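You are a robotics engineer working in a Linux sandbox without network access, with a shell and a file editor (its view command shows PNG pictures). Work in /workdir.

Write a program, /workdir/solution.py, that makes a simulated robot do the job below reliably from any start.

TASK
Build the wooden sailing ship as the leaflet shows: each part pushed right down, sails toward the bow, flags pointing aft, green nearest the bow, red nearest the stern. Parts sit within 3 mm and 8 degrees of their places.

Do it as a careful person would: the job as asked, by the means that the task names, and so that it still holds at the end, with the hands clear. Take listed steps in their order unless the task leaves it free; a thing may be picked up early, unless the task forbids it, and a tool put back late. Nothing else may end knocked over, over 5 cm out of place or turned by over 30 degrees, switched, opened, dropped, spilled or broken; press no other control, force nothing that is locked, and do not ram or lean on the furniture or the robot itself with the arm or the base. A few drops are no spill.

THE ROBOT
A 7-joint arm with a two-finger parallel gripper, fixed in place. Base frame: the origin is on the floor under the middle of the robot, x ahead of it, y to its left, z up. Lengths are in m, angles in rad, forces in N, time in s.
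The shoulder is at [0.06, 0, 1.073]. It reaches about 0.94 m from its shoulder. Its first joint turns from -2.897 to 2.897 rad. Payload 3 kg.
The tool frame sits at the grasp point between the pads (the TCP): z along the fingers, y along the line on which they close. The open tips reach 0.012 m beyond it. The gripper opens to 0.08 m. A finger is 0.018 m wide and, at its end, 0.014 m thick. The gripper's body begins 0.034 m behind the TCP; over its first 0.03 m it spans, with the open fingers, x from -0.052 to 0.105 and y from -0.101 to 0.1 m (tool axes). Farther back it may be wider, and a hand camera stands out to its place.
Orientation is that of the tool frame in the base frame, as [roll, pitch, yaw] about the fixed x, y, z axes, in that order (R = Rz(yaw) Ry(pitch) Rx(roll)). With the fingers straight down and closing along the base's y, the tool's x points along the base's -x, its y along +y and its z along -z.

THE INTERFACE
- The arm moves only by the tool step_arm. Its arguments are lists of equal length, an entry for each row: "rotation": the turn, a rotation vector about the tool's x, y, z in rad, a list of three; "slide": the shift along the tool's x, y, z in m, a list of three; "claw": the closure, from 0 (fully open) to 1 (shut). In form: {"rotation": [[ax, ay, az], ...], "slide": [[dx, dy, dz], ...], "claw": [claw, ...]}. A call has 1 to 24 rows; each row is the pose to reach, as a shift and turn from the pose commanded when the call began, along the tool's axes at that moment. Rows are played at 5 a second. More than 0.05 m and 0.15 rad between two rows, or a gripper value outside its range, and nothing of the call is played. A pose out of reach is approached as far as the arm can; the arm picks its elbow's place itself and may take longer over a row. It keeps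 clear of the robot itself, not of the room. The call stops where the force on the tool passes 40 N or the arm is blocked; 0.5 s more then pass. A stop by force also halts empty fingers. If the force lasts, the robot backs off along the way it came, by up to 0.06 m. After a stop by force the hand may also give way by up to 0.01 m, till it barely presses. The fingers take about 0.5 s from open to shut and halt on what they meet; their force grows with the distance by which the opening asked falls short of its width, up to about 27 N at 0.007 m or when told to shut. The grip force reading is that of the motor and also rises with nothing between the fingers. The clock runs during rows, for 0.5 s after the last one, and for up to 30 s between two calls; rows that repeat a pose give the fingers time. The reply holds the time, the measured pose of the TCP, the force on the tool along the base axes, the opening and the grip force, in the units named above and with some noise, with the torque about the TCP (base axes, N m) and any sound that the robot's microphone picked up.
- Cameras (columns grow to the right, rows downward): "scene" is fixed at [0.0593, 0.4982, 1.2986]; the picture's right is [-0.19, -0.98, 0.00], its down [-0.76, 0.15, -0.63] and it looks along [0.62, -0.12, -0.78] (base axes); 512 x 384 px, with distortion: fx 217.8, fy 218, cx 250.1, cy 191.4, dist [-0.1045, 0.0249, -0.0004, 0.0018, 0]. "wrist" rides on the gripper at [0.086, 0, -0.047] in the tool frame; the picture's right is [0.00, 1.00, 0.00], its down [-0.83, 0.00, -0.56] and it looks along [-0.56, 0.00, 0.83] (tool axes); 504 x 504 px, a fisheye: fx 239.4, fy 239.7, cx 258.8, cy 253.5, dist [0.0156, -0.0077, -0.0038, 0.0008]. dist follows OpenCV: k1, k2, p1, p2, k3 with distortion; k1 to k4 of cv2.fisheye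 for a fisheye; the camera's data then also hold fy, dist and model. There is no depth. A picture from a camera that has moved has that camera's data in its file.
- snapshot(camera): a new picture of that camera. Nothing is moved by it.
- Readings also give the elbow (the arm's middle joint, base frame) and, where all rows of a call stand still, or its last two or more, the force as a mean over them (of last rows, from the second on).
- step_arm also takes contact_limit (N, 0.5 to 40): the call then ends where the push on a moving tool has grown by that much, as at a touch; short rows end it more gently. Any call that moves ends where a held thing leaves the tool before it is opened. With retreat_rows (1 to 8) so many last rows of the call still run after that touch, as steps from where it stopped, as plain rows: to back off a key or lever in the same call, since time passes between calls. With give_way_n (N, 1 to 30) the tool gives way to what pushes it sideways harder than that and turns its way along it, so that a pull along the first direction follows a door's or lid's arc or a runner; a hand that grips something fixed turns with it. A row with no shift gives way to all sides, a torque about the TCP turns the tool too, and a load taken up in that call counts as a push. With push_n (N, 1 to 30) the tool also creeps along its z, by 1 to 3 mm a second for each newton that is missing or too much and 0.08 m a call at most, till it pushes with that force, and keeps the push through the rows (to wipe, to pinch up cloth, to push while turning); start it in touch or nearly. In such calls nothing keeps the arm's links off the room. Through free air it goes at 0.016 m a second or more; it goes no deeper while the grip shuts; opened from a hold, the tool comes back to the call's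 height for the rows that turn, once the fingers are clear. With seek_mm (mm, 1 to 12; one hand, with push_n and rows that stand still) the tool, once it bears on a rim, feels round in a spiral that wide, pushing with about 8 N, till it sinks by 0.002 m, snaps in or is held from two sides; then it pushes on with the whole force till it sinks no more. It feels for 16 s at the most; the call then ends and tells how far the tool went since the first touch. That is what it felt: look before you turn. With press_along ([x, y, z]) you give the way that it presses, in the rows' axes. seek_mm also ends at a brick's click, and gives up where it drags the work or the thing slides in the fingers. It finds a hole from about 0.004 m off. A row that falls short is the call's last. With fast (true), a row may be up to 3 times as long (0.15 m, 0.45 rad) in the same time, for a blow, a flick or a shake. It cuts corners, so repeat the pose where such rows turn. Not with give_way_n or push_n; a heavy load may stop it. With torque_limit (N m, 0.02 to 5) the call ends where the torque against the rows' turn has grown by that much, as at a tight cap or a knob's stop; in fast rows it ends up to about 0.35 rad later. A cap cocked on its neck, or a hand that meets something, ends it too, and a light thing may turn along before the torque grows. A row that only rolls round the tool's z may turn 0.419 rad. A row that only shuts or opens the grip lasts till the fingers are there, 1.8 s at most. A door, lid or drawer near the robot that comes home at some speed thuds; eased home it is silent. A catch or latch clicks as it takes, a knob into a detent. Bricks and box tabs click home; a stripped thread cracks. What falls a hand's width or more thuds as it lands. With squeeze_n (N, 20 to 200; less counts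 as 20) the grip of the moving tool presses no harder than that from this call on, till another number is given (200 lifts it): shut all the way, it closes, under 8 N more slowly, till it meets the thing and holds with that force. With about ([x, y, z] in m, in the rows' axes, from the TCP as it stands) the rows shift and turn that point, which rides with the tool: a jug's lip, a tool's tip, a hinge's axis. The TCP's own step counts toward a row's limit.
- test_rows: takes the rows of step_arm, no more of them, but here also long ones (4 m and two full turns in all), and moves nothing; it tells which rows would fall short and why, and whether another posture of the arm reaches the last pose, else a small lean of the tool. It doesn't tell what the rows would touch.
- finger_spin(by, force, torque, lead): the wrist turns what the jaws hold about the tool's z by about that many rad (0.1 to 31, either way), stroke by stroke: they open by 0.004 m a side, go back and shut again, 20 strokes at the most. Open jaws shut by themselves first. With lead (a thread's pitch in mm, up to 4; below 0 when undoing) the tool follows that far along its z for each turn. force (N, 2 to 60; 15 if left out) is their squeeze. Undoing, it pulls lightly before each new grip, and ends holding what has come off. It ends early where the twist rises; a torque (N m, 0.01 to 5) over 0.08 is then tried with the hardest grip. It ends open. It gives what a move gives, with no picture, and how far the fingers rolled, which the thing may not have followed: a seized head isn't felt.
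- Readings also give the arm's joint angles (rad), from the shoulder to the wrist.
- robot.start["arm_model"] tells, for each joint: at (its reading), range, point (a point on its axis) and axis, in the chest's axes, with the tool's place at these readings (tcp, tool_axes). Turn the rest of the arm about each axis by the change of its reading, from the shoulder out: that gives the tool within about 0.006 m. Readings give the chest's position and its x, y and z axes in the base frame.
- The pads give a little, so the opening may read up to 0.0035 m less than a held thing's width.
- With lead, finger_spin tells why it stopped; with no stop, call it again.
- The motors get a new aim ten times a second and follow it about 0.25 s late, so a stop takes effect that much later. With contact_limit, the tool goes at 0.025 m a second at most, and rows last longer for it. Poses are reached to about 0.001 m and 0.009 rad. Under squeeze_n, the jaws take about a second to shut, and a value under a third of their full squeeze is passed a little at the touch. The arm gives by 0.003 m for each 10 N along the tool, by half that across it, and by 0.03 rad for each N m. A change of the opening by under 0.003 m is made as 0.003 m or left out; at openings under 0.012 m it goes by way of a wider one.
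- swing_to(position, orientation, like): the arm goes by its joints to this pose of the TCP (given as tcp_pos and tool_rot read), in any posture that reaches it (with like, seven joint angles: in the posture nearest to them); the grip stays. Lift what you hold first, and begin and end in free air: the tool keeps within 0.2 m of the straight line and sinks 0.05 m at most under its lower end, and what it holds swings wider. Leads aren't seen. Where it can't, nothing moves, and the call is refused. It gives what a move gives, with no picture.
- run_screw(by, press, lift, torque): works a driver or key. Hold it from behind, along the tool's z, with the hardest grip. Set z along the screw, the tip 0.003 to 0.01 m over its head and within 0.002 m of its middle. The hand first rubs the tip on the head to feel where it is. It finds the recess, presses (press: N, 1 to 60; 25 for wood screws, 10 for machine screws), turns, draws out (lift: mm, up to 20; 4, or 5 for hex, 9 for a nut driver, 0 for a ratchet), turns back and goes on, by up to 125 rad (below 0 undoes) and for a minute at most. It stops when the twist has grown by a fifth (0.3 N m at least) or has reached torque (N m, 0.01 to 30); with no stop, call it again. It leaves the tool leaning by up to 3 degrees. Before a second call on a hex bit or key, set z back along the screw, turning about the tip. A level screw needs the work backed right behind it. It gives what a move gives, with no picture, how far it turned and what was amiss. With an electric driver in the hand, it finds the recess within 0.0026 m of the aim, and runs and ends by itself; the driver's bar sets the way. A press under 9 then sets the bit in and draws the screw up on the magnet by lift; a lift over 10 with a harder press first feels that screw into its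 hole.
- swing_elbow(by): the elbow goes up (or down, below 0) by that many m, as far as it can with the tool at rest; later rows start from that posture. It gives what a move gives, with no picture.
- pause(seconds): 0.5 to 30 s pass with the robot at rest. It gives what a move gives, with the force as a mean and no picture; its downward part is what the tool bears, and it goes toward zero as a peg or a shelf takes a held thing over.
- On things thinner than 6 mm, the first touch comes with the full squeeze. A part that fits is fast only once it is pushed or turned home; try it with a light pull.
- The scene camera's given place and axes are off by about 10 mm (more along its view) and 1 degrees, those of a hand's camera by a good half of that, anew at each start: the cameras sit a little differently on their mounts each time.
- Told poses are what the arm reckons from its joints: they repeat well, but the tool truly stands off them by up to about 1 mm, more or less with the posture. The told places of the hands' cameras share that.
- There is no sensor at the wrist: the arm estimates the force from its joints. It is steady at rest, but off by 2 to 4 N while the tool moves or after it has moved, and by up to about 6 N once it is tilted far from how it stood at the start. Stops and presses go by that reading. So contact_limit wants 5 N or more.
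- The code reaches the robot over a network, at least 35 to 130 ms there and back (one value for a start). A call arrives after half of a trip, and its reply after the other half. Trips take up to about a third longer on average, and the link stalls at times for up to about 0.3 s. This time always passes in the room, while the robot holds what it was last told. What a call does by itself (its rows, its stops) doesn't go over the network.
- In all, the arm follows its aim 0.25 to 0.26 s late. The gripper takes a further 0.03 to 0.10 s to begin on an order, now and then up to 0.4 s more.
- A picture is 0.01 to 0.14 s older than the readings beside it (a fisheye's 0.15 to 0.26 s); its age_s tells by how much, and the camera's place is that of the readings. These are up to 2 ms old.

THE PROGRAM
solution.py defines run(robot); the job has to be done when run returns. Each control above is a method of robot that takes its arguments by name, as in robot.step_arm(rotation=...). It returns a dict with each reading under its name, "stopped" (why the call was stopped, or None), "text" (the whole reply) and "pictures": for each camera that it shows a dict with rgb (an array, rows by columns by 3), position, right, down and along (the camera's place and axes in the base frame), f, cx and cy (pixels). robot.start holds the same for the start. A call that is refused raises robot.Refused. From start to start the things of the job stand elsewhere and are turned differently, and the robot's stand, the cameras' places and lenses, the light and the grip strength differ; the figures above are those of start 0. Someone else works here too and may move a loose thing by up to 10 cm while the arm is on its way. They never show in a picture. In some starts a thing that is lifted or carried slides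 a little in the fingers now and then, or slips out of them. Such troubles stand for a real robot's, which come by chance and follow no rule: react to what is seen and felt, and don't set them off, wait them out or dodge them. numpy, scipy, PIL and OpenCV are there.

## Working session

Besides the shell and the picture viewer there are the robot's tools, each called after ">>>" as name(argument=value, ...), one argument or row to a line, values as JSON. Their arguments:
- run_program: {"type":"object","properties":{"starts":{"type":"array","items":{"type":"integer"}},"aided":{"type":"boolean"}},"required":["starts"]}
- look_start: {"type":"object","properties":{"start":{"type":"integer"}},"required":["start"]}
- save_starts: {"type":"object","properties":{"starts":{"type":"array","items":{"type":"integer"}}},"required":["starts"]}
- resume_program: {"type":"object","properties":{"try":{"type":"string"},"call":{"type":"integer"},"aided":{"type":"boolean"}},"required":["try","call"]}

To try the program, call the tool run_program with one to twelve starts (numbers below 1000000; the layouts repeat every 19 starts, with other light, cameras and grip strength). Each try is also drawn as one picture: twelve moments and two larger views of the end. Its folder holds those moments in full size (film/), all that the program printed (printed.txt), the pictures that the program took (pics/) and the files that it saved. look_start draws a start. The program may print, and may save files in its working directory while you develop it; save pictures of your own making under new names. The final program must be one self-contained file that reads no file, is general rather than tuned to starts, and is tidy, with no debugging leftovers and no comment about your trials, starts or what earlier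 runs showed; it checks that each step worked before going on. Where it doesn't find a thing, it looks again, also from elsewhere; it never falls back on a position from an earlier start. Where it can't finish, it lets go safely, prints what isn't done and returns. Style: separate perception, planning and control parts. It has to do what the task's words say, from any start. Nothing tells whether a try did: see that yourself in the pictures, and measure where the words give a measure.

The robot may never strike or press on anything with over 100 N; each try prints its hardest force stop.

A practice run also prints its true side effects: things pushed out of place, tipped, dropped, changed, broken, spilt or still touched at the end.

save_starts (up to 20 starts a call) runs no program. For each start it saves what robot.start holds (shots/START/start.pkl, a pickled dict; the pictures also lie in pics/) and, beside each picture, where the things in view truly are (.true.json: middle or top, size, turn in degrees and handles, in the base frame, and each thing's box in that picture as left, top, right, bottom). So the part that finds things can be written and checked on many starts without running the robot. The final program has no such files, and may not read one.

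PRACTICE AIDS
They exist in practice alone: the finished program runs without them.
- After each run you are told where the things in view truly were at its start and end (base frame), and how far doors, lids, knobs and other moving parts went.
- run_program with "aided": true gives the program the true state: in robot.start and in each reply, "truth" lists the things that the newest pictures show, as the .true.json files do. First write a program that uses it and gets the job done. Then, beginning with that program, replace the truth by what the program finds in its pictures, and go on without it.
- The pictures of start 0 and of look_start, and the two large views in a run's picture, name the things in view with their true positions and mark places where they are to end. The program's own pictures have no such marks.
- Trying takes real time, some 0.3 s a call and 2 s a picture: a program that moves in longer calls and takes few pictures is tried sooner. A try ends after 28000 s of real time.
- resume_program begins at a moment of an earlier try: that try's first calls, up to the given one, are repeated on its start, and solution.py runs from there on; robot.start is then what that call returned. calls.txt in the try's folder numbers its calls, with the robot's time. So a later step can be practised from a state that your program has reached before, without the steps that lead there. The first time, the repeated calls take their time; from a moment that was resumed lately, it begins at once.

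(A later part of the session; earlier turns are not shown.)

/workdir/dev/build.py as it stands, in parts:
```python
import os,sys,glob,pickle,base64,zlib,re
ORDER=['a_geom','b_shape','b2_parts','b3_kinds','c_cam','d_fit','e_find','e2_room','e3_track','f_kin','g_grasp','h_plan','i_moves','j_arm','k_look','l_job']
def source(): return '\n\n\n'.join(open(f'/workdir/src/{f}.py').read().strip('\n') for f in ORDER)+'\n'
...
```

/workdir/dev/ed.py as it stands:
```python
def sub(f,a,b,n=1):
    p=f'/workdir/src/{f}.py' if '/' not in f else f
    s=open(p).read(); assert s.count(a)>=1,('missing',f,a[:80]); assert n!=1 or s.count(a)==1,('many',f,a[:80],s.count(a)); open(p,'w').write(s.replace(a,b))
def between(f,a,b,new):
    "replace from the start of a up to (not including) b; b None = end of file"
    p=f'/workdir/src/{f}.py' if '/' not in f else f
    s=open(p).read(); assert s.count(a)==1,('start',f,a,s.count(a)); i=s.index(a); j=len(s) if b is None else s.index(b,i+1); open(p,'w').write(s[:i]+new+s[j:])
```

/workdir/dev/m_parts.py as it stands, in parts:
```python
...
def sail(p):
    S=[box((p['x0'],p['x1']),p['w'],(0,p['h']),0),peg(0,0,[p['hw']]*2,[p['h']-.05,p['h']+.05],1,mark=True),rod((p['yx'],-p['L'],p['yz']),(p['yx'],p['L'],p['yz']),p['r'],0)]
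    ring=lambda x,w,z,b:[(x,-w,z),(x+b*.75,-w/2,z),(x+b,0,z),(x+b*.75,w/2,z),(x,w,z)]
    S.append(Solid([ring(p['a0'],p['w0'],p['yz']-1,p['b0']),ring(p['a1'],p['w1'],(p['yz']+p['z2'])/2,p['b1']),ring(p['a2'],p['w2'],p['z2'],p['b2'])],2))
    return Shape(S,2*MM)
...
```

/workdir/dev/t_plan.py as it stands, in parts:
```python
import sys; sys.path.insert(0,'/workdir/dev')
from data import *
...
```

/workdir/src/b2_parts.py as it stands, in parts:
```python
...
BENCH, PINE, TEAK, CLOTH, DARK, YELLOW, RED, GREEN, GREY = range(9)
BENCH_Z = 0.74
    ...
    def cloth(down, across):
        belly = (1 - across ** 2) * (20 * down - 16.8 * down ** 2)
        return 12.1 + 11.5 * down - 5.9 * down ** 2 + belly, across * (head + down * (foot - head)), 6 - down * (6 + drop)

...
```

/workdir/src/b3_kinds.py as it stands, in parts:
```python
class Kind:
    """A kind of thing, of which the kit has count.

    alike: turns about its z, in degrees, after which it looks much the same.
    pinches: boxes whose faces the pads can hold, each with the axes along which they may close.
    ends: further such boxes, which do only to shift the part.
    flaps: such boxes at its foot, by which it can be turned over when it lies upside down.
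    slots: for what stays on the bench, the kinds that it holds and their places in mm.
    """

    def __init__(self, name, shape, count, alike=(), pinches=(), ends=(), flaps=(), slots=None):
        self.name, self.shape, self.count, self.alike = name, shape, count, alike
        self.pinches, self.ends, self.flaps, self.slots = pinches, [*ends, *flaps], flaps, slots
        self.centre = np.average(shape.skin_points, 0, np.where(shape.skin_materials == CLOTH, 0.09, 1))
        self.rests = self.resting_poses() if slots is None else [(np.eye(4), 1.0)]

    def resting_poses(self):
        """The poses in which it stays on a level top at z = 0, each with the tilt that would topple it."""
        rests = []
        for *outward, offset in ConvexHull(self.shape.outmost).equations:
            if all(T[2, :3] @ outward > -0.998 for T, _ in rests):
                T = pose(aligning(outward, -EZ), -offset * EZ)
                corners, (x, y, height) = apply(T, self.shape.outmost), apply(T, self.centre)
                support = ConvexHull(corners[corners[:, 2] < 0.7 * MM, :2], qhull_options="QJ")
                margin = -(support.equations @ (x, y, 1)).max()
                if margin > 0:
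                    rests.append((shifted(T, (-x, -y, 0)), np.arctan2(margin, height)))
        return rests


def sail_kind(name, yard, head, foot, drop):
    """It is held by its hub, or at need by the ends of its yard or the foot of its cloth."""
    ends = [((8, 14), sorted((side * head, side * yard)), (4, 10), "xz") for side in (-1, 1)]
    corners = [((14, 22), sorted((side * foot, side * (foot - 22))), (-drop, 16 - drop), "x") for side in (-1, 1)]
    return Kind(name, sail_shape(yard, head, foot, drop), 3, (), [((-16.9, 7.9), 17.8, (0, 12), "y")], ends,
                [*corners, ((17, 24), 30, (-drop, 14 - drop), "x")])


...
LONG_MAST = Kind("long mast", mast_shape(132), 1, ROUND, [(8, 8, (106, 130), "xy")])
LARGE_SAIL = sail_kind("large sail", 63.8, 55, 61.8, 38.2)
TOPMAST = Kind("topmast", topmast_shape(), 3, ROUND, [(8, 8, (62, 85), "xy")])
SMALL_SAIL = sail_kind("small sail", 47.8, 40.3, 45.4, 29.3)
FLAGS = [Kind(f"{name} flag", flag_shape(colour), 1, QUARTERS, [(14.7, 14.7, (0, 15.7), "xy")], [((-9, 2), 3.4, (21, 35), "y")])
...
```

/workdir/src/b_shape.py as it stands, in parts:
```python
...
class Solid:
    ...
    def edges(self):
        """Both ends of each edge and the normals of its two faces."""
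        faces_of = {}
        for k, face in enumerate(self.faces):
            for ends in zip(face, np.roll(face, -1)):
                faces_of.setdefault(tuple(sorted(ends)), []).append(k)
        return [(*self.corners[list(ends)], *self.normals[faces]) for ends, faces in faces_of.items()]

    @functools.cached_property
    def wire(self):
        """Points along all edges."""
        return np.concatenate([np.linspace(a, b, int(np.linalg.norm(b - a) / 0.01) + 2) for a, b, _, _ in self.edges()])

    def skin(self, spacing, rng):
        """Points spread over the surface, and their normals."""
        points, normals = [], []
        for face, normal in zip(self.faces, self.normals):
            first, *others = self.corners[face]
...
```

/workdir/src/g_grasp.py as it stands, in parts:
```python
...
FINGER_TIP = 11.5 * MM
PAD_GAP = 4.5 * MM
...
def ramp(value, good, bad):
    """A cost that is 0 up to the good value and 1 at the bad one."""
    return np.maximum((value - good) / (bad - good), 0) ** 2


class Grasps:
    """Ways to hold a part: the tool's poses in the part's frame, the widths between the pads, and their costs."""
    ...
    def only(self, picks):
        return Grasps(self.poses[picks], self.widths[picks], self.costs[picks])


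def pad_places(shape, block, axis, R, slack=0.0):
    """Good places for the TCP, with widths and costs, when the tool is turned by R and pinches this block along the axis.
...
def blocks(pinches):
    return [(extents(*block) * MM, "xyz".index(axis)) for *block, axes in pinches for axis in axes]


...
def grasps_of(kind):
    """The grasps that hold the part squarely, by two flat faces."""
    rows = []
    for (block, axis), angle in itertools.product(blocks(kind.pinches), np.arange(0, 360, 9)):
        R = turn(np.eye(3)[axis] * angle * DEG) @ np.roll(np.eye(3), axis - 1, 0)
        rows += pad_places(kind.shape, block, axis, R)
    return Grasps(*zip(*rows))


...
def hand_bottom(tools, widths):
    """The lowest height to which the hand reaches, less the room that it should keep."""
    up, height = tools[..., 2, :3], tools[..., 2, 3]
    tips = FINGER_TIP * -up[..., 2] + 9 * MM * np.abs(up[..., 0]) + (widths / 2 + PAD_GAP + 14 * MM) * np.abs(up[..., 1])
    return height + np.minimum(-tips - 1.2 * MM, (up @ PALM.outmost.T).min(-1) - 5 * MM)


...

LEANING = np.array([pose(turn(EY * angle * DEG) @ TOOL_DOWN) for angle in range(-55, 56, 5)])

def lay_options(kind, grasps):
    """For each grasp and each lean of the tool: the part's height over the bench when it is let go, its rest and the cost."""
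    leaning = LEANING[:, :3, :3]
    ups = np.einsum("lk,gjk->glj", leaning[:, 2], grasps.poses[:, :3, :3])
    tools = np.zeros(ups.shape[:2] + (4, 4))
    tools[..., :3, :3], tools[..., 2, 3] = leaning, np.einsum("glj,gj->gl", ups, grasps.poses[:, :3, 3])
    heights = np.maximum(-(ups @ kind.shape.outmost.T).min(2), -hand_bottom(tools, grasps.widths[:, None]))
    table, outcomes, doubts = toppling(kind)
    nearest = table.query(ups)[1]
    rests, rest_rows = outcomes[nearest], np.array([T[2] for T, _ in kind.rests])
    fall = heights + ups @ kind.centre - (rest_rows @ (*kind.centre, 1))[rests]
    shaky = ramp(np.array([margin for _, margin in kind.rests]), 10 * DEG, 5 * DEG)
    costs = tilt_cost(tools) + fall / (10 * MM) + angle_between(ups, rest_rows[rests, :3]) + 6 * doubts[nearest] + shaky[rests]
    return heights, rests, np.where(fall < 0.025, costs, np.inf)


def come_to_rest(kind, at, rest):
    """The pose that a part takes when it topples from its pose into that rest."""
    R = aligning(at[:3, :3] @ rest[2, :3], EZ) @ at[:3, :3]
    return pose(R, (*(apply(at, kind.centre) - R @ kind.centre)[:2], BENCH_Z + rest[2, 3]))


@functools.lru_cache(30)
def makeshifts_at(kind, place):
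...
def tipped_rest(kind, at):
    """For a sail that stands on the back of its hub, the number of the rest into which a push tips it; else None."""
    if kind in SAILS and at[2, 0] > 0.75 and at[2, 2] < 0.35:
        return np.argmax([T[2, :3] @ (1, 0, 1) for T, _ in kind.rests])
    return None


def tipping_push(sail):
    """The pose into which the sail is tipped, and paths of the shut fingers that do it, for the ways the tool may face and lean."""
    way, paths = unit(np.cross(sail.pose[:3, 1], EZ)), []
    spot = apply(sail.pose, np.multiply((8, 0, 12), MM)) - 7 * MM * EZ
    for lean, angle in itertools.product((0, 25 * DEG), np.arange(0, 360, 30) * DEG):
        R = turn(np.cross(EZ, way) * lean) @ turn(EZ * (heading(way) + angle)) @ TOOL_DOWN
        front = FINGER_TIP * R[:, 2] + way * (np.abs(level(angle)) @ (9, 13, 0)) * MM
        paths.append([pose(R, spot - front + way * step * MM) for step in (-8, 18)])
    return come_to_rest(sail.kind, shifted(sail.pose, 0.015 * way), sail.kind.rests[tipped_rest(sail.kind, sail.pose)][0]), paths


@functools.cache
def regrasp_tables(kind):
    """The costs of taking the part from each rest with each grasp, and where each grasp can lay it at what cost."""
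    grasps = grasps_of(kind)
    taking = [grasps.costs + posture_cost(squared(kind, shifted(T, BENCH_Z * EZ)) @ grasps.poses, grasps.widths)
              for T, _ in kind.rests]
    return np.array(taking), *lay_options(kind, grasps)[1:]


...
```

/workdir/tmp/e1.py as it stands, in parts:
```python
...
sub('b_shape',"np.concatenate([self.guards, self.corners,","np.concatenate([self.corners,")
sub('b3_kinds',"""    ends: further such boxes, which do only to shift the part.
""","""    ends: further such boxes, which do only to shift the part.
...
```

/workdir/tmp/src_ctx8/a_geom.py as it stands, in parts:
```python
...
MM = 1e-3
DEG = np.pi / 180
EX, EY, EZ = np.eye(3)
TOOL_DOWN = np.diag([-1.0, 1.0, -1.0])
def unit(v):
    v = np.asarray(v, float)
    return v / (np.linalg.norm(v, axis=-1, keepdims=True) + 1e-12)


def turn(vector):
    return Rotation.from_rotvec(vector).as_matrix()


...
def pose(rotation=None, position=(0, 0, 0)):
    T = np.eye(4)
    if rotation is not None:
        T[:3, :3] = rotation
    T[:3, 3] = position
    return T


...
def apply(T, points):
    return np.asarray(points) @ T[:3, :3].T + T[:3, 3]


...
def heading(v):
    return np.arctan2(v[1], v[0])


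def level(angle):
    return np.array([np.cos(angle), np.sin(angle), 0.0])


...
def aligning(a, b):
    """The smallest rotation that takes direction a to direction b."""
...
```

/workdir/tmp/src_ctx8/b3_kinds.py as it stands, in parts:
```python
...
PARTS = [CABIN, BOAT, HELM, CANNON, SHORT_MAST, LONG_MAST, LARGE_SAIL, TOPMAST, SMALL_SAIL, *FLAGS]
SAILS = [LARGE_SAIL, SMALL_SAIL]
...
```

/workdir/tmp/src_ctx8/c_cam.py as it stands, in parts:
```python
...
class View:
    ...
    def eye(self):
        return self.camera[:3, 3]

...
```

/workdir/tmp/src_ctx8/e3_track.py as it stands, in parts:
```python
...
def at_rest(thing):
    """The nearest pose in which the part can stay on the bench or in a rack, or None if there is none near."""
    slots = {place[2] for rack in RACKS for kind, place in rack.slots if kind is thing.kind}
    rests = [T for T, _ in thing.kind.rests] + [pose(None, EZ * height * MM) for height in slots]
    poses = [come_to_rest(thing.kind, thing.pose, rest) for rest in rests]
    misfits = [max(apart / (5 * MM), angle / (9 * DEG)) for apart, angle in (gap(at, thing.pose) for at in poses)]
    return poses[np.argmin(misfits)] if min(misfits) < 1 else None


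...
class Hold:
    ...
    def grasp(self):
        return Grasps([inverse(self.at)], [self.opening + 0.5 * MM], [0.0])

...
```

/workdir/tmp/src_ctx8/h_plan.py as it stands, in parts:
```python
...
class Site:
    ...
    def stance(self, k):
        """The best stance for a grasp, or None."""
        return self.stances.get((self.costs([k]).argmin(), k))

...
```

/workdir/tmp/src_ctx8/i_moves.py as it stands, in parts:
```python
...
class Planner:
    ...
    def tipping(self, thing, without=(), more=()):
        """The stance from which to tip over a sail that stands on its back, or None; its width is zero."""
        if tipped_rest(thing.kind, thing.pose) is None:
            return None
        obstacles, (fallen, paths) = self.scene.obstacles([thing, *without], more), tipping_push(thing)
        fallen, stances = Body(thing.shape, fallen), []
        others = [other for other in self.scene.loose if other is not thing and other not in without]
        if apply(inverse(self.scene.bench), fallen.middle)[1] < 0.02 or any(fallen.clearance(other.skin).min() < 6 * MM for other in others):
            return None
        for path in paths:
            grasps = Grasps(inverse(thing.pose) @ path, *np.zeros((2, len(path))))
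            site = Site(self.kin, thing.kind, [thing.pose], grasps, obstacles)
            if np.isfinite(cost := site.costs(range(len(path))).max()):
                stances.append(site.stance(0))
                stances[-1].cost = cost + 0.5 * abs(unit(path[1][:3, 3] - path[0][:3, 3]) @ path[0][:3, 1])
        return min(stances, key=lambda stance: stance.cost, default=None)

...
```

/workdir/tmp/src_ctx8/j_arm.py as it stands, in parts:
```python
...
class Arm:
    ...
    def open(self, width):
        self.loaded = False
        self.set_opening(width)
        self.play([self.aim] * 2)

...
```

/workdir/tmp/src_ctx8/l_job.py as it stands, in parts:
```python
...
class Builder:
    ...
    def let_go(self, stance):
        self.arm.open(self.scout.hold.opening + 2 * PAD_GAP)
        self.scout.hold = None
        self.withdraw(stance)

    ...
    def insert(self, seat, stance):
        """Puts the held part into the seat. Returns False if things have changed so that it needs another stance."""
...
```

```bash
cd /workdir && cat > tmp/e2.py <<'EOF'
import sys; sys.path.insert(0,'/workdir/dev')
from ed import *
between('g_grasp','''    """The grasps that hold the part squarely, by two flat faces."""''',"    return Grasps(*zip(*rows))",'''    """The grasps that hold the part squarely, by two flat faces; flaps are taken from the foot's side only."""
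    rows = []
    for pinches, least in ((kind.pinches, -2), (kind.flaps, 0.3)):
        for (block, axis), angle in itertools.product(blocks(pinches), np.arange(0, 360, 9)):
            R = turn(np.eye(3)[axis] * angle * DEG) @ np.roll(np.eye(3), axis - 1, 0)
            rows += pad_places(kind.shape, block, axis, R) if R[2, 2] > least else []
''')
sub('g_grasp',"LEANING = np.array([pose(turn(EY * angle * DEG) @ TOOL_DOWN) for angle in range(-55, 56, 5)])",
'''LEANS = [(0, lean, 0) for lean in range(-55, 56, 5)] + [(*lean, 0) for lean in itertools.product((-18, 18), (-52, 52))]
LEANING = np.array([pose(turn(np.multiply(lean, DEG)) @ TOOL_DOWN) for lean in LEANS])''')
sub('g_grasp',"""    heights = np.maximum(-(ups @ kind.shape.outmost.T).min(2), -hand_bottom(tools, grasps.widths[:, None]))
""","""    touching = -(ups @ kind.shape.outmost.T).min(2)
    heights = np.maximum(touching, -hand_bottom(tools, grasps.widths[:, None]))
""")
sub('g_grasp',"np.where(fall < 0.025, costs, np.inf)","np.where((heights < touching + 0.02) & (fall < 0.06), costs, np.inf)")
EOF
python tmp/e2.py; cat > tmp/q1.py <<'EOF'
import sys; sys.path.insert(0,'/workdir/dev')
from t_plan import *
def ang(up): return np.degrees(np.arctan2(-up[0],up[2])),np.degrees(np.arcsin(up[1]))
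for kind in PARTS:
    print(kind.name,len(grasps_of(kind)),' '.join('a%.0f/r%.0f:'%ang(T[2,:3])+'%.0f'%(m/DEG) for T,m in kind.rests[:14]),len(kind.rests))
for kind in SAILS:
    print(kind.name,'centre',kind.centre*1e3)
    g=grasps_of(kind); taking,rests,laying=regrasp_tables(kind)
    head=[i for i,(T,m) in enumerate(kind.rests) if T[2,2]<-.99][0]
    for target,(T,m) in enumerate(kind.rests):
        rows=[]
        if target==head: continue
        for k in np.where(np.isfinite(taking[head]))[0]:
            c=np.where(rests[k]==target,laying[k],np.inf); l=c.argmin()
            up=LEANING[l,2,:3]@g.poses[k,:3,:3].T
            if np.isfinite(c[l]): rows.append((taking[head,k]+c[l],taking[head,k],c[l],'w%.0f'%(g.widths[k]*1e3),'tilt %.0f camera %s'%(np.arccos(g.poses[k,2,2])/DEG,'up' if g.poses[k,2,0]<0 else 'down'),'release a%.0f r%.0f'%ang(up),'lean',LEANS[l],(g.poses[k,:3,3]*1e3).round(1)))
        rows.sort(key=lambda r:r[0])
        print(' to a%.0f r%.0f'%ang(T[2,:3]))
        for r in rows[:12:3]: print('  %.1f %.1f %.1f'%r[:3],*r[3:])
EOF
OMP_NUM_THREADS=1 python tmp/q1.py
```

```text
cabin 3100 a-0/r86:27 a-86/r0:26 a86/r0:26 a0/r-86:27 a-0/r0:59 a-168/r0:26 6
lifeboat 1000 a0/r73:40 a-0/r0:33 a0/r-73:40 a180/r-0:57 4
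helm 1982 a0/r80:23 a0/r-80:23 a-90/r58:9 a-106/r0:20 a-90/r-58:9 a90/r58:9 a106/r0:20 a90/r-58:9 a-0/r0:28 a180/r-0:2 10
cannon 1852 a0/r56:12 a-122/r0:18 a49/r57:1 a-142/r-87:16 a122/r0:18 a-126/r-1:21 a-49/r57:1 a126/r-1:21 a-0/r0:40 a-90/r0:14 a90/r0:14 11
short mast 998 a-90/r75:15 a-90/r-75:15 a90/r75:15 a90/r-75:15 a-90/r15:15 a-90/r45:15 a-90/r-15:15 a-90/r-45:15 a90/r15:15 a90/r45:15 a90/r-15:15 a90/r-45:15 a-0/r0:3 a180/r-0:3 14
long mast 976 a90/r75:15 a-90/r75:15 a-90/r-75:15 a90/r-75:15 a90/r15:15 a90/r45:15 a-90/r15:15 a-90/r45:15 a-90/r-15:15 a-90/r-45:15 a90/r-15:15 a90/r-45:15 a180/r-0:2 a-0/r0:2 14
large sail 1552 a-81/r-25:1 a-81/r25:1 a-90/r24:3 a-90/r-24:3 a-180/r2:15 a165/r-1:1 a180/r-2:15 a-51/r0:31 a-90/r0:8 a152/r0:16 a109/r0:24 11
topmast 996 a-98/r33:9 a98/r-33:9 a124/r-77:11 a102/r-56:9 a-124/r-77:11 a-102/r-56:9 a156/r-81:1 a-156/r-81:1 a-102/r56:9 a-124/r77:11 a98/r33:9 a99/r0:4 a-98/r11:11 a98/r11:11 24
small sail 1812 a-90/r-33:10 a-77/r-34:1 a-90/r33:10 a-77/r34:1 a-43/r0:35 a-90/r0:12 a180/r-0:24 a152/r0:4 a112/r0:9 9
green flag 1984 a180/r-74:4 a180/r74:4 a-162/r0:3 a106/r0:7 a-0/r0:19 a0/r-90:12 a90/r0:9 a-54/r0:24 a-0/r90:12 9
yellow flag 1984 a180/r-74:4 a180/r74:4 a-162/r0:3 a106/r0:7 a-0/r0:19 a0/r-90:12 a90/r0:9 a-54/r0:24 a-0/r90:12 9
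red flag 1984 a180/r-74:4 a180/r74:4 a-162/r0:3 a106/r0:7 a-0/r0:19 a0/r-90:12 a90/r0:9 a-54/r0:24 a-0/r90:12 9
large sail centre [ 6.11524385 -0.00861008  3.25045414]
 to a-81 r-25
  11.4 2.0 9.4 w8 tilt 45 camera up release a-62 r-72 lean (-18, -52, 0) [ 18.  -52.6 -32. ]
  11.4 2.0 9.4 w8 tilt 45 camera up release a-62 r-72 lean (-18, -52, 0) [ 18. -48. -33.]
  11.5 2.0 9.4 w8 tilt 45 camera down release a-62 r-72 lean (18, 52, 0) [ 18.  -57.5 -34.1]
  11.5 2.1 9.4 w8 tilt 45 camera up release a-62 r-72 lean (-18, -52, 0) [ 18.  -58.4 -35. ]
 to a-81 r25
  11.5 1.4 10.1 w8 tilt 36 camera up release a-92 r74 lean (18, -52, 0) [ 18.   51.5 -31.2]
  11.5 1.4 10.1 w8 tilt 36 camera down release a-92 r74 lean (-18, 52, 0) [ 18.   52.3 -32.2]
  11.5 1.4 10.1 w8 tilt 36 camera up release a-92 r74 lean (18, -52, 0) [ 18.   55.4 -33.1]
  11.5 1.4 10.1 w8 tilt 36 camera down release a-92 r74 lean (-18, 52, 0) [ 18.   47.6 -32.6]
 to a-90 r24
  18.6 1.1 17.5 w8 tilt 27 camera up release a-121 r72 lean (18, -52, 0) [ 18.   51.4 -31.3]
  18.6 1.1 17.5 w8 tilt 27 camera down release a-121 r72 lean (-18, 52, 0) [ 18.   51.9 -32.4]
  18.6 1.1 17.5 w8 tilt 27 camera up release a-121 r72 lean (18, -52, 0) [ 18.   55.5 -30.6]
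  18.6 1.1 17.5 w8 tilt 27 camera down release a-121 r72 lean (-18, 52, 0) [ 18.   54.9 -33.7]
 to a-90 r-24
  18.8 1.2 17.6 w8 tilt 27 camera down release a-121 r-72 lean (18, 52, 0) [ 18.  -51.4 -31.3]
  18.8 1.2 17.6 w8 tilt 27 camera up release a-121 r-72 lean (-18, -52, 0) [ 18.  -51.9 -32.4]
  18.8 1.2 17.6 w8 tilt 27 camera down release a-121 r-72 lean (18, 52, 0) [ 18.  -55.5 -30.6]
  18.8 1.2 17.6 w8 tilt 27 camera up release a-121 r-72 lean (-18, -52, 0) [ 18.  -54.9 -33.7]
 to a165 r-1
  5.8 1.0 4.8 w18 tilt 18 camera up release a157 r0 lean (0, -5, 0) [-9.9  0.  -4.1]
  5.9 1.1 4.8 w18 tilt 18 camera down release a157 r0 lean (0, 5, 0) [-5.7  0.  -4.1]
  6.1 1.2 4.9 w18 tilt 9 camera up release a156 r0 lean (0, -15, 0) [-6.3  0.  -5.1]
  6.2 1.4 4.8 w18 tilt 18 camera down release a157 r0 lean (0, 5, 0) [-10.3   0.   -5.3]
 to a180 r-2
  1.1 0.7 0.4 w7 tilt 0 camera down release a-180 r-0 lean (0, 0, 0) [ 20.5  -0.  -32.5]
  1.1 0.7 0.4 w8 tilt 0 camera up release a-180 r-0 lean (0, 0, 0) [ 18.  -48.8 -32.7]
  1.1 0.7 0.4 w8 tilt 0 camera down release a-180 r-0 lean (0, 0, 0) [ 18.   52.8 -32.7]
  1.1 0.7 0.4 w8 tilt 0 camera up release a-180 r-0 lean (0, 0, 0) [ 18.   48.8 -32.7]
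 to a-51 r0
 to a-90 r0
 to a152 r0
  2.3 1.2 1.2 w18 tilt 9 camera up release a151 r0 lean (0, -20, 0) [-8.   0.  -3.6]
  2.4 1.2 1.2 w18 tilt 9 camera down release a151 r0 lean (0, 20, 0) [-6.3  0.  -5.1]
  2.5 1.0 1.5 w18 tilt 18 camera up release a147 r0 lean (0, -15, 0) [-9.9  0.  -4.1]
  2.6 1.1 1.5 w18 tilt 18 camera down release a147 r0 lean (0, 15, 0) [-5.7  0.  -4.1]
 to a109 r0
  3.1 1.0 2.1 w18 tilt 18 camera down release a107 r0 lean (0, 55, 0) [-9.9  0.  -4.1]
  3.5 1.4 2.1 w18 tilt 18 camera down release a107 r0 lean (0, 55, 0) [-10.3   0.   -5.3]
  4.9 1.2 3.7 w18 tilt 9 camera down release a116 r0 lean (0, 55, 0) [-8.   0.  -3.6]
  5.1 1.0 4.1 w18 tilt 18 camera up release a127 r0 lean (0, -35, 0) [-9.9  0.  -4.1]
small sail centre [4.58679733 0.1052984  4.5627424 ]
 to a-90 r-33
  7.2 1.5 5.8 w8 tilt 36 camera down release a-92 r-74 lean (18, 52, 0) [ 18.  -35.1 -22.3]
  7.2 1.5 5.8 w8 tilt 36 camera up release a-92 r-74 lean (-18, -52, 0) [ 18.  -35.9 -23.3]
  7.3 1.5 5.8 w8 tilt 36 camera down release a-92 r-74 lean (18, 52, 0) [ 18.  -39.  -24.2]
  7.3 1.5 5.8 w8 tilt 36 camera up release a-92 r-74 lean (-18, -52, 0) [ 18.  -31.2 -23.7]
 to a-77 r-34
  10.7 1.9 8.8 w8 tilt 45 camera up release a-0 r-90 lean (0, -45, 0) [ 18.  -36.2 -23.1]
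  10.7 1.9 8.8 w8 tilt 45 camera up release a-0 r-90 lean (0, -45, 0) [ 18.  -31.6 -24.1]
  10.7 1.9 8.8 w8 tilt 45 camera up release a-0 r-90 lean (0, -45, 0) [ 18.  -41.1 -25.2]
  10.8 2.0 8.8 w8 tilt 45 camera up release a-0 r-90 lean (0, -45, 0) [ 18.  -42.7 -18.3]
 to a-90 r33
  7.2 1.5 5.7 w8 tilt 36 camera up release a-92 r74 lean (18, -52, 0) [ 18.   35.1 -22.3]
  7.2 1.5 5.7 w8 tilt 36 camera down release a-92 r74 lean (-18, 52, 0) [ 18.   35.9 -23.3]
  7.2 1.5 5.7 w8 tilt 36 camera up release a-92 r74 lean (18, -52, 0) [ 18.   39.  -24.2]
  7.2 1.5 5.7 w8 tilt 36 camera down release a-92 r74 lean (-18, 52, 0) [ 18.   31.2 -23.7]
 to a-77 r34
  11.0 2.4 8.6 w8 tilt 54 camera up release a-0 r86 lean (0, -40, 0) [ 18.   35.4 -22. ]
  11.0 2.4 8.6 w8 tilt 54 camera up release a-0 r86 lean (0, -40, 0) [ 18.   39.6 -22.6]
  11.0 2.4 8.6 w8 tilt 54 camera up release a-0 r86 lean (0, -40, 0) [ 18.   39.8 -20.3]
  11.1 1.9 9.2 w8 tilt 45 camera up release a-0 r85 lean (0, -50, 0) [ 18.   37.1 -24. ]
 to a-43 r0
 to a-90 r0
  13.6 1.5 12.2 w18 tilt 18 camera down release a-107 r0 lean (0, 55, 0) [-2.9  0.  -5.3]
 to a152 r0
  4.2 1.1 3.1 w18 tilt 27 camera up release a138 r0 lean (0, -15, 0) [-7.3  0.  -3.8]
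  4.4 1.0 3.4 w18 tilt 18 camera down release a137 r0 lean (0, 25, 0) [-9.9  0.  -4.1]
  4.6 1.4 3.1 w18 tilt 27 camera up release a138 r0 lean (0, -15, 0) [-3.1  0.  -4.5]
  4.8 0.5 4.2 w18 tilt 9 camera down release a136 r0 lean (0, 35, 0) [-7.8  0.  -2.3]
 to a112 r0
  3.1 1.1 2.0 w18 tilt 27 camera down release a103 r0 lean (0, 50, 0) [-7.3  0.  -3.8]
  3.9 1.0 2.9 w18 tilt 18 camera down release a107 r0 lean (0, 55, 0) [-9.9  0.  -4.1]
  4.8 1.6 3.2 w18 tilt 18 camera down release a107 r0 lean (0, 55, 0) [-1.9  0.  -5.4]
  5.2 0.7 4.5 w18 tilt 9 camera down release a116 r0 lean (0, 55, 0) [-8.   0.  -3.6]
```

```bash
cd /workdir && for d in runs/018_* runs/019_* runs/020_*; do echo "== $d"; grep -E "MOVE .*sail.* a-?[0-9]{2,3}|laid .*sail|found.*sail" $d/log.txt | cut -c1-150 | head -12; done 2>/dev/null | cut -c1-130 | head -150
```

```text
== runs/018_start40
 876 c742 p222 MOVE small sail a179 r0@663,156 -> small sail in the middle  9.1 w18 tilt 9
 924 c770 p231   laid small sail a179 r0@710,313 0.73 [1.0 0.5 -0.4|-0.0 -0.1 -0.2] T?
 924 c770 p231 MOVE small sail a179 r0@710,313 -> small sail in the middle  5.2 w0 tilt 0
 945 c784 p235   laid small sail a-34 r21@688,281 0.17 [-6.6 -1.3 8.9|-3.0 1.3 -37.3] T?
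 952 c790 p238 found [] lacking ['small sail']
 952 c790 p238 found [] lacking ['small sail']
 952 c790 p238 MOVE small sail a-179 r0@358,195 -> small sail in the middle  9.3 w18 tilt 0
1009 c817 p247   laid small sail a-179 r0@619,223 0.80 [1.3 0.6 -0.3|0.0 0.0 -0.1] T(-1 -0 0) y-0 t180/180
1009 c817 p247 MOVE small sail a-179 r0@619,223 -> small sail in the middle  6.1 w0 tilt 0
1037 c832 p251   laid small sail a-42 r0@663,198 0.02 [0.6 -0.3 -0.7|-0.4 0.0 -0.4] T(-32 18 14) y-180 t180/42
1046 c840 p255 found ['small sail a-179 r0@633,216'] lacking ['small sail']
1046 c840 p255 MOVE small sail a-179 r0@633,216 -> small sail in the middle  7.1 w0 tilt 0
== runs/018_start45
 656 c521 p165 MOVE large sail a-50 r0@282,482 -> large sail at the stern  8.2 w18 tilt 13
 696 c550 p174   laid large sail a-49 r0@385,349 0.70 [1.8 0.4 -0.8|-0.3 -0.0 -0.3] T?
 696 c550 p174 MOVE large sail a-49 r0@385,349 -> large sail at the stern direct 2.2 w18 tilt 32
 949 c761 p236 MOVE small sail a-90 r-32@770,175 -> small sail in the middle  5.6 w0 tilt 0
 966 c773 p240   laid small sail a-42 r0@780,171 0.03 [0.8 -1.5 -0.9|0.9 -0.0 0.9] T?
 972 c775 p241 found [] lacking ['small sail']
 972 c775 p241 MOVE small sail a-27 r0@574,207 -> small sail in the middle  9.7 w19 tilt 0
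1021 c803 p250   laid small sail a8 r0@511,257 0.39 [6.5 10.0 5.6|1.6 51.2 6.1] T(19 3 -3) y1 t43/9
1035 c815 p256 found ['small sail a-42 r0@528,260'] lacking ['small sail']
1035 c815 p256 found [] lacking ['small sail']
1035 c815 p256 MOVE small sail a-42 r0@528,260 -> small sail in the middle direct 2.0 w18 tilt 15
1142 c897 p290 found ['small sail a-90 r-32@769,175'] lacking []
== runs/018_start46
 314 c251 p97 MOVE small sail a-42 r0@369,214 -> None  6.6 w29 tilt 13
 391 c286 p106   laid small sail a-42 r0@625,218 0.63 [7.0 -0.3 -5.0|0.0 -0.1 0.2] T(-2 0 0) y0 t43/42
 921 c755 p248 MOVE small sail a-42 r0@625,218 -> small sail at the stern  5.5 w18 tilt 6
 959 c783 p257   laid small sail a-42 r0@606,209 0.66 [0.6 -0.1 0.2|-0.2 -0.1 -0.2] T(-1 3 1) y0 t43/42
 959 c783 p257 MOVE small sail a-42 r0@606,209 -> small sail at the stern direct 2.0 w18 tilt 24
== runs/018_start48
 682 c562 p169 MOVE large sail a-37 r0@210,501 -> large sail in the middle direct 5.6 w18 tilt 7
 727 c599 p180 MOVE large sail a-56 r5@190,655 -> large sail at the stern  7.1 w18 tilt 8
 773 c627 p189   laid large sail a-50 r0@274,731 0.67 [2.0 -0.5 -0.8|0.2 -0.1 0.4] T(4 -0 -0) y-1 t51/50
 773 c627 p189 MOVE large sail a-50 r0@274,731 -> large sail at the stern direct 2.4 w18 tilt 32
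1000 c824 p248 MOVE small sail a-42 r0@458,200 -> small sail in the middle direct 1.9 w18 tilt 33
1065 c868 p261 MOVE small sail a-42 r0@606,268 -> small sail at the stern  6.8 w18 tilt 3
1100 c895 p270   laid small sail a-42 r0@493,288 0.75 [1.8 0.4 -0.6|-0.3 0.0 -0.3] T(2 1 1) y-1 t43/42
1100 c895 p270 MOVE small sail a-42 r0@493,288 -> small sail at the stern direct 2.0 w18 tilt 24
== runs/018_start50
 242 c184 p65   laid large sail a-49 r0@313,538 0.71 [-0.1 0.3 1.1|-0.3 0.0 -0.3] T?
 613 c495 p157 MOVE large sail a-49 r0@313,538 -> large sail in the middle direct 2.4 w18 tilt 23
 664 c537 p170 MOVE large sail a-179 r1@110,762 -> large sail at the stern  11.7 w27 tilt 15
 702 c565 p179   laid large sail a179 r0@311,528 0.72 [1.3 -0.3 -0.1|-2.1 -0.3 -0.1] T(2 1 1) y-0 t180/180
 702 c565 p179 MOVE large sail a179 r0@311,528 -> large sail at the stern  5.9 w0 tilt 0
 711 c570 p181 MOVE large sail a175 r0@311,527 -> large sail at the stern  5.7 w0 tilt 0
 733 c584 p185   laid large sail a-9 r-2@293,497 0.10 [-21.2 1.6 -5.1|-3.2 40.7 -0.3] T?
 749 c597 p191 found ['large sail a-179 r-1@299,509'] lacking []
 749 c597 p191 MOVE large sail a-179 r-1@299,509 -> large sail at the stern  9.8 w18 tilt 10
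 791 c625 p200   laid large sail a179 r2@311,527 0.63 [0.9 0.0 -0.4|0.1 -0.0 -0.6] T(2 0 1) y-0 t180/178
 791 c625 p200 MOVE large sail a179 r2@311,527 -> large sail at the stern  6.0 w0 tilt 0
 817 c640 p204   laid large sail a-49 r0@290,479 0.09 [-0.5 3.6 0.7|2.4 0.0 2.0] T(11 27 20) y177 t180/50
== runs/018_start53
 872 c588 p199 MOVE large sail a-179 r1@134,689 -> large sail at the stern  6.3 w0 tilt 0
 897 c602 p203   laid large sail a-51 r18@174,708 0.05 [-11.3 3.9 0.7|17.2 -0.1 -9.8] T(-22 -13 27) y-164 t180/54
 901 c604 p204 found ['large sail a-179 r-2@153,695'] lacking []
 901 c604 p204 MOVE large sail a-179 r-2@153,695 -> large sail at the stern  9.7 w18 tilt 9
 940 c632 p213   laid large sail a179 r1@139,639 0.69 [0.9 0.5 0.3|-3.7 -0.1 0.5] T(-1 0 1) y2 t180/178
 940 c632 p213 MOVE large sail a179 r1@139,639 -> large sail at the stern  5.3 w0 tilt 0
 961 c646 p217   laid large sail a-49 r-14@193,671 0.09 [15.5 -1.4 -0.5|7.1 -2.4 25.3] T?
 971 c652 p220 found ['large sail a-179 r0@157,650'] lacking []
 971 c652 p220 MOVE large sail a-179 r0@157,650 -> large sail at the stern  9.5 w18 tilt 15
1011 c679 p229   laid large sail a179 r-1@140,638 0.73 [0.7 -0.5 -0.2|-0.6 -0.3 -0.5] T(-2 -1 1) y-1 t180/179
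1011 c679 p229 MOVE large sail a179 r-1@140,638 -> large sail at the stern  5.3 w0 tilt 0
1037 c694 p233   laid large sail a10 r19@159,661 0.07 [-21.8 5.5 -2.0|20.1 60.8 -3.4] T?
== runs/018_start58
 667 c512 p175 MOVE small sail a-42 r0@299,240 -> None  4.6 w18 tilt 6
 724 c540 p184   laid small sail a-42 r0@129,517 0.69 [0.2 0.7 1.0|-0.2 -0.2 -0.1] T(2 2 0) y0 t43/43
== runs/018_start62
 871 c741 p222 MOVE small sail a-42 r0@329,251 -> small sail in the middle direct 3.0 w18 tilt 15
 916 c777 p233 MOVE small sail a-90 r32@572,143 -> small sail at the stern  12.1 w20 tilt 0
 954 c805 p242   laid small sail a-102 r21@624,208 0.14 [4.5 -6.6 -2.5|12.1 -7.3 10.3] T?
 967 c814 p246 found ['small sail a-90 r32@615,197'] lacking []
 967 c814 p246 MOVE small sail a-90 r32@615,197 -> small sail at the stern  5.0 w0 tilt 0
 991 c826 p250   laid small sail a-90 r32@615,198 0.55 [-3.6 -2.5 13.3|36.6 -38.3 -19.5] T?
 991 c826 p250 MOVE small sail a-90 r32@615,198 -> small sail at the stern  5.0 w0 tilt 0
1010 c839 p254   laid small sail a-72 r-20@633,191 0.10 [6.3 9.6 3.3|33.8 -36.5 44.4] T?
1021 c847 p258 found ['small sail a-90 r0@616,218'] lacking []
1021 c847 p258 MOVE small sail a-90 r0@616,218 -> small sail at the stern  5.0 w0 tilt 0
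1041 c859 p262   laid small sail a-42 r0@622,208 0.00 [1.7 -1.9 -1.4|0.1 0.0 0.1] T?
1051 c867 p266 found ['small sail a-90 r0@604,230'] lacking []
== runs/019_start47
  83 c66 p32 MOVE large sail a-90 r0@-6,660 -> large sail in the middle  12.6 w21 tilt 13
 157 c95 p41   laid large sail a-69 r-8@719,331 0.07 [5.7 -1.5 0.0|1.4 20.3 9.4] T(-11 9 -13) y-13 t51/70
 165 c98 p42 found [] lacking ['large sail']
 165 c98 p42 found [] lacking ['large sail']
== runs/019_start54
  78 c63 p31 MOVE small sail a-90 r0@629,240 -> small sail in the middle  10.8 w21 tilt 13
 150 c92 p40   laid small sail a-90 r0@538,182 0.03 [-0.4 -0.9 0.3|0.9 -0.0 0.0] T(26 19 -11) y-110 t43/90
 167 c105 p46 found ['small sail a-42 r0@565,199', 'small sail@692,141', 'rack of the small sails@693,139', 'small sail@713,89'] l
== runs/019_start55
  79 c66 p32 MOVE small sail a-179 r0@516,160 -> small sail in the middle  10.5 w19 tilt 15
 152 c96 p41   laid small sail a179 r0@772,250 0.61 [-0.6 0.2 -0.7|0.0 -0.1 -0.2] T(-1 0 0) y0 t180/180
 152 c96 p41 MOVE small sail a179 r0@772,250 -> small sail in the middle  6.8 w0 tilt 0
 179 c110 p45   laid small sail a68 r-3@761,270 0.13 [0.7 0.9 5.4|1.3 -21.6 -4.3] T(11 -19 12) y-166 t180/68
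 186 c113 p46 found ['small sail a-179 r0@774,250'] lacking []
 186 c113 p46 MOVE small sail a-179 r0@774,250 -> small sail in the middle  8.3 w0 tilt 0
 217 c127 p50   laid small sail a80 r0@758,276 0.14 [0.4 0.7 -0.7|0.9 -9.4 0.4] T(11 -20 10) y177 t180/81
 224 c130 p51 found ['small sail a-179 r0@771,255'] lacking []
 224 c130 p51 MOVE small sail a-179 r0@771,255 -> small sail in the middle  9.5 w18 tilt 0
 273 c159 p60   laid small sail a-179 r0@767,255 0.77 [-2.2 -0.5 -0.1|0.0 0.0 -0.0] T(0 -1 1) y-0 t180/180
 273 c159 p60 MOVE small sail a-179 r0@767,255 -> small sail in the middle  6.9 w0 tilt 0
 292 c173 p64   laid small sail a99 r0@790,241 0.37 [2.1 -0.3 3.5|0.6 9.2 0.7] T(-20 11 9) y4 t180/99
== runs/019_start59
  85 c65 p32 MOVE small sail a-179 r0@358,194 -> small sail in the middle  6.3 w0 tilt 0
 134 c78 p36   laid small sail a108 r-4@349,218 0.41 [-0.1 0.3 6.3|-2.0 18.6 -4.4] T(8 -20 6) y-13 t180/109
 148 c90 p42 found ['small sail a-179 r0@358,197'] lacking []
 148 c90 p42 MOVE small sail a179 r0@662,156 -> small sail in the middle  10.8 w20 tilt 15
 199 c118 p51   laid small sail a179 r0@292,454 0.77 [-2.1 -0.4 -0.6|0.0 -0.1 -0.7] T?
 199 c118 p51 MOVE small sail a-179 r0@358,197 -> small sail in the middle  6.3 w0 tilt 0
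 221 c131 p55   laid small sail a89 r0@345,225 0.06 [-0.0 -0.5 -0.6|-2.6 -0.1 -0.0] T(11 -24 9) y-178 t180/90
 237 c144 p61 found ['small sail a-179 r0@357,200'] lacking []
 237 c144 p61 MOVE small sail a179 r0@292,454 -> small sail in the middle  9.8 w18 tilt 0
 292 c172 p70   laid small sail a-179 r0@548,267 0.79 [-2.9 0.5 -0.3|0.1 0.0 -0.3] T?
 292 c172 p70 MOVE small sail a-179 r0@357,200 -> small sail in the middle  6.8 w0 tilt 0
 311 c184 p74   laid small sail a89 r0@346,227 0.09 [-0.1 0.0 0.8|1.1 -0.0 -0.1] T(8 -22 9) y-93 t180/90
== runs/019_start64
 174 c92 p41 MOVE small sail a-90 r-32@770,174 -> small sail in the middle  4.8 w0 tilt 0
 194 c105 p45   laid small sail a-19 r0@778,163 0.41 [7.0 -7.1 -0.7|0.1 23.2 0.3] T?
 196 c107 p46 found ['small sail a-153 r0@589,205'] lacking []
 196 c107 p46 MOVE small sail a-153 r0@589,205 -> small sail in the middle  15.6 w15 tilt 13
 223 c123 p54 found ['small sail a-42 r0@781,154'] lacking []
== runs/019_start69
  75 c61 p30 MOVE large sail a-179 r-1@110,763 -> large sail in the middle  14.6 w28 tilt 15
 148 c91 p39   laid large sail a179 r-2@745,250 0.66 [1.3 0.4 -0.6|-0.1 -0.1 0.0] T(-2 -1 0) y0 t180/178
 148 c91 p39 MOVE large sail a179 r-2@745,250 -> large sail in the middle  6.5 w0 tilt 0
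 171 c104 p43   laid large sail a70 r0@717,269 0.40 [1.8 3.7 -1.1|-0.2 -19.2 0.2] T(4 -6 13) y179 t117/71
 175 c106 p44 found ['large sail a116 r0@723,262'] lacking []
 175 c106 p44 MOVE large sail a116 r0@723,262 -> large sail in the middle  6.3 w18 tilt 8
 226 c133 p53   laid large sail a116 r-4@738,241 0.17 [-2.2 2.4 6.8|4.0 26.8 -3.3] T(4 11 5) y-5 t152/117
 230 c135 p54 found [] lacking ['large sail']
== runs/019_start72
  83 c65 p32 MOVE large sail a-179 r1@133,690 -> large sail in the middle  11.0 w18 tilt 9
 160 c93 p41   laid large sail a179 r2@692,331 0.50 [0.2 0.8 -0.9|-4.2 -0.2 0.2] T(-1 -0 0) y-1 t180/178
 163 c95 p42 found [] lacking ['large sail']
 163 c95 p42 found [] lacking ['large sail']
 163 c95 p42 MOVE small sail a-179 r0@366,158 -> small sail in the middle  6.5 w0 tilt 0
 192 c108 p46   laid small sail a104 r0@361,182 0.35 [0.3 0.2 6.6|-0.5 14.9 -0.1] T(4 -21 7) y-1 t180/105
 207 c120 p52 found ['small sail a-179 r0@366,160'] lacking ['large sail']
 207 c120 p52 MOVE small sail a-179 r0@366,160 -> small sail in the middle  6.7 w0 tilt 0
 235 c133 p56   laid small sail a105 r0@355,184 0.08 [-1.0 -5.3 4.3|3.6 15.1 0.5] T(10 -21 5) y3 t180/105
 250 c145 p62 found ['small sail a-179 r0@366,162'] lacking ['large sail']
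 250 c145 p62 MOVE small sail a-179 r0@366,162 -> small sail in the middle  7.0 w0 tilt 0
 274 c158 p66   laid small sail a90 r0@357,195 0.00 [0.0 -1.6 -3.4|3.9 0.0 -0.0] T?
== runs/019_start81
  79 c66 p32 MOVE small sail a-90 r32@571,143 -> small sail in the middle  10.9 w20 tilt 0
 147 c96 p41   laid small sail a-90 r0@712,330 0.61 [0.1 -4.1 0.2|-4.7 -0.1 0.2] T?
 147 c96 p41 MOVE small sail a-90 r0@712,330 -> small sail in the middle  3.7 w0 tilt 0
```

```bash
cd /workdir && cat > tmp/e3.py <<'EOF'
import sys; sys.path.insert(0,'/workdir/dev')
from ed import *
sub('b3_kinds',"flaps=(), slots=None):","flaps=(), centre=None, slots=None):")
sub('b3_kinds',"        self.centre = np.average(shape.skin_points, 0, np.where(shape.skin_materials == CLOTH, 0.09, 1))\n","        self.centre = shape.skin_points.mean(0) if centre is None else np.multiply(centre, MM)\n")
sub('b3_kinds',"    slots: for what","    centre: its centre of mass in mm, where that is not the middle of its surface.\n    slots: for what")
sub('b3_kinds',"def sail_kind(name, yard, head, foot, drop):","def sail_kind(name, yard, head, foot, drop, centre):")
sub('b3_kinds','''14 - drop), "x")])''','''14 - drop), "x")], centre)''')
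sub('b3_kinds',"61.8, 38.2)","61.8, 38.2, (4.8, 0, 2.5))")
sub('b3_kinds',"45.4, 29.3)","45.4, 29.3, (2.9, 0, 4.2))")
sub('g_grasp',"""    shaky = ramp(np.array([margin for _, margin in kind.rests]), 10 * DEG, 5 * DEG)
""","""    on_belly = (rest_rows[:, 0] < -0.1) & (kind in SAILS)
    shaky = np.minimum(ramp(np.array([margin for _, margin in kind.rests]), 10 * DEG, 5 * DEG), 1) + 20 * on_belly
""")
between('g_grasp',"def come_to_rest","@functools.lru_cache(30)",'''def at_rest_about(at, rest, point):
    """The pose in that rest which is nearest to this one, with the point of the part kept over its place."""
    R = aligning(at[:3, :3] @ rest[2, :3], EZ) @ at[:3, :3]
    return pose(R, (*(apply(at, point) - R @ point)[:2], BENCH_Z + rest[2, 3]))


def toppled(kind, at, rest):
    """The pose that a part takes when it topples over its lowest corner into that rest."""
    return at_rest_about(at, rest, kind.shape.outmost[np.argmin(kind.shape.outmost @ at[2, :3])])


''')
between('g_grasp',"def tipping_push","@functools.cache\ndef regrasp_tables",'''def tipping_push(sail):
    """The pose into which the sail is tipped, and paths of the shut fingers that do it, for the ways the tool may face.

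    A sail that leans on its yard is pushed at the hub; one that stands straight is pressed at the foot of its cloth.
    """
    way, paths = unit(np.cross(sail.pose[:3, 1], EZ)), []
    if abs(sail.pose[2, 1]) > 0.25:
        spot, side, spacing, steps = (8 * MM, 0, 12 * MM), 1, 90, ((-8, -8), (18, -3))
    else:
        spot, side, spacing, steps = (21 * MM, 0, sail.shape.corners[:, 2].min() + 10 * MM), -1, 30, ((-8, 7), (14, -12))
    for angle in np.arange(0, 360, spacing) * DEG:
        R = turn(EZ * (heading(way) + angle)) @ TOOL_DOWN
        edge = FINGER_TIP * R[:, 2] + side * way * (np.abs(level(angle)) @ (9, 13, 0)) * MM
        paths.append([pose(R, apply(sail.pose, spot) - edge + (ahead * way + up * EZ) * MM) for ahead, up in steps])
    return toppled(sail.kind, sail.pose, sail.kind.rests[tipped_rest(sail.kind, sail.pose)][0]), paths


''')
sub('e3_track',"come_to_rest(thing.kind, thing.pose, rest)","at_rest_about(thing.pose, rest, thing.kind.centre)")
sub('i_moves',"come_to_rest(","toppled(",0)
sub('i_moves',"cost + 0.5 * abs(unit(path[1][:3, 3] - path[0][:3, 3]) @ path[0][:3, 1])","cost + 0.5 * abs(thing.pose[:3, 2] @ path[0][:3, 1])")
sub('e3_track',"[self.opening + 0.5 * MM], [0.0])","[max(self.opening + 0.5 * MM, 8 * MM)], [0.0])")
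sub('l_job',"self.arm.open(self.scout.hold.opening + 2 * PAD_GAP)","self.arm.open(stance.width + 2 * PAD_GAP)")
EOF
python tmp/e3.py; grep -n "come_to_rest" src/*.py dev/*.py; OMP_NUM_THREADS=1 python tmp/q1.py | grep -v "^cab\|^life\|^helm\|^cann\|mast\|flag" | awk '/^ to/{n=0} {n++; if(n<=3||/sail/)print}'
```

```text
large sail 1552 a-90/r24:2 a-90/r-24:2 a-180/r2:21 a180/r-2:21 a-51/r0:33 a-90/r0:7 a152/r0:10 a109/r0:22 8
small sail 1812 a-90/r-33:8 a-77/r-34:1 a-90/r33:8 a-77/r34:1 a75/r-76:1 a75/r76:1 a-43/r0:35 a-90/r0:12 a180/r-0:33 a112/r0:6 10
large sail centre [4.8 0.  2.5]
 to a-90 r24
  9.6 1.4 8.2 w8 tilt 36 camera up release a-92 r74 lean (18, -52, 0) [ 18.   51.5 -31.2]
  9.6 1.4 8.2 w8 tilt 36 camera down release a-92 r74 lean (-18, 52, 0) [ 18.   52.3 -32.2]
 to a-90 r-24
  9.8 1.6 8.2 w8 tilt 36 camera down release a-92 r-74 lean (18, 52, 0) [ 18.  -51.5 -31.2]
  9.8 1.6 8.2 w8 tilt 36 camera up release a-92 r-74 lean (-18, -52, 0) [ 18.  -52.3 -32.2]
 to a180 r-2
  1.1 0.7 0.3 w7 tilt 0 camera down release a-180 r-0 lean (0, 0, 0) [ 20.5  -0.  -32.5]
  1.1 0.7 0.3 w8 tilt 0 camera up release a-180 r-0 lean (0, 0, 0) [ 18.  -48.8 -32.7]
 to a-51 r0
 to a-90 r0
 to a152 r0
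  22.3 1.0 21.3 w18 tilt 18 camera up release a147 r0 lean (0, -15, 0) [-9.9  0.  -4.1]
  22.4 1.1 21.3 w18 tilt 18 camera down release a147 r0 lean (0, 15, 0) [-5.7  0.  -4.1]
 to a109 r0
  23.0 1.0 22.0 w18 tilt 18 camera down release a107 r0 lean (0, 55, 0) [-9.9  0.  -4.1]
  23.4 2.6 20.9 w18 tilt 45 camera up release a105 r0 lean (0, -30, 0) [-1.   0.  -4.6]
small sail centre [2.9 0.  4.2]
 to a-90 r-33
  7.3 1.5 5.9 w8 tilt 36 camera down release a-92 r-74 lean (18, 52, 0) [ 18.  -35.1 -22.3]
  7.3 1.5 5.9 w8 tilt 36 camera up release a-92 r-74 lean (-18, -52, 0) [ 18.  -35.9 -23.3]
 to a-77 r-34
  8.8 1.9 6.9 w8 tilt 45 camera up release a-62 r-72 lean (-18, -52, 0) [ 18.  -36.2 -23.1]
  8.8 1.9 6.9 w8 tilt 45 camera up release a-62 r-72 lean (-18, -52, 0) [ 18.  -31.6 -24.1]
 to a-90 r33
  7.5 1.5 6.0 w8 tilt 36 camera up release a-92 r74 lean (18, -52, 0) [ 18.   35.1 -22.3]
  7.5 1.5 6.0 w8 tilt 36 camera down release a-92 r74 lean (-18, 52, 0) [ 18.   35.9 -23.3]
 to a-77 r34
  8.9 1.9 7.0 w8 tilt 45 camera up release a-62 r72 lean (18, -52, 0) [ 18.   36.2 -23.1]
  8.9 1.9 7.0 w8 tilt 45 camera up release a-62 r72 lean (18, -52, 0) [ 18.   31.6 -24.1]
 to a75 r-76
 to a75 r76
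 to a-43 r0
 to a-90 r0
  13.0 1.5 11.5 w18 tilt 18 camera down release a-112 r0 lean (0, 50, 0) [-2.9  0.  -5.3]
 to a112 r0
  23.8 1.1 22.7 w18 tilt 27 camera down release a103 r0 lean (0, 50, 0) [-7.3  0.  -3.8]
  24.8 1.0 23.8 w18 tilt 18 camera down release a107 r0 lean (0, 55, 0) [-9.9  0.  -4.1]
```

```bash
cd /workdir && export OMP_NUM_THREADS=1; (timeout 500 python dev/t_plan.py "[12,16,7]" > tmp/o1.txt 2>&1 &) ; timeout 500 python dev/t_plan.py "[2,1,9]" > tmp/o2.txt 2>&1; sleep 20; cat tmp/o1.txt tmp/o2.txt
```

```text
12 t107 28 aside large sail w18-> a-50 r0 6.9 t9; regrasp cannon w31-> 5.0 t10; regrasp cannon w24-> 7.1 t11; regrasp large sail a179 r0 w8-> a180 r-2 23.0 t29; regrasp large sail a180 r-2 w31-> a-89 r24 18.5 t9; nudge large sail a-89 r24 5.3; aside green flag w15-> 5.8 t6; topmast direct 15.2; small sail a-43 r0 direct 3.9; regrasp small sail a-42 r0 w18-> a-43 r0 7.7 t5
16 t66 23 regrasp small sail a-90 r0 w16-> a-89 r0 12.9 t8; nudge small sail a-89 r0 5.0; regrasp red flag w30-> 5.8 t9
2 t97 28 regrasp lifeboat w63-> 4.7 t15; regrasp helm w11-> 4.4 t5; regrasp small sail a-179 r0 w26-> a-89 r32 14.4 t18; nudge small sail a-89 r32 5.8; regrasp small sail a-43 r0 w19-> a-43 r0 13.5 t14; regrasp small sail a178 r0 w28-> a-89 r-32 14.4 t6; nudge small sail a-89 r-32 5.5; regrasp small sail a-43 r0 w22-> a-43 r0 9.1 t11; yellow flag direct 3.7
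1 t58 24 regrasp helm w19-> 6.9 t13; regrasp large sail a-165 r8 w30-> a-89 r24 18.1 t10; nudge large sail a-89 r24 5.3; regrasp small sail a-43 r0 w18-> a-43 r0 6.1 t5
9 t62 24 regrasp helm w23-> 5.4 t10; nudge large sail a-90 r0 7.3; regrasp large sail a-51 r0 w18-> a-50 r0 7.4 t9; regrasp large sail a-50 r0 w20-> a-50 r0 14.1 t7; large sail a-50 r0 direct 3.5; small sail a-26 r0 direct 3.8; green flag direct 4.8
```

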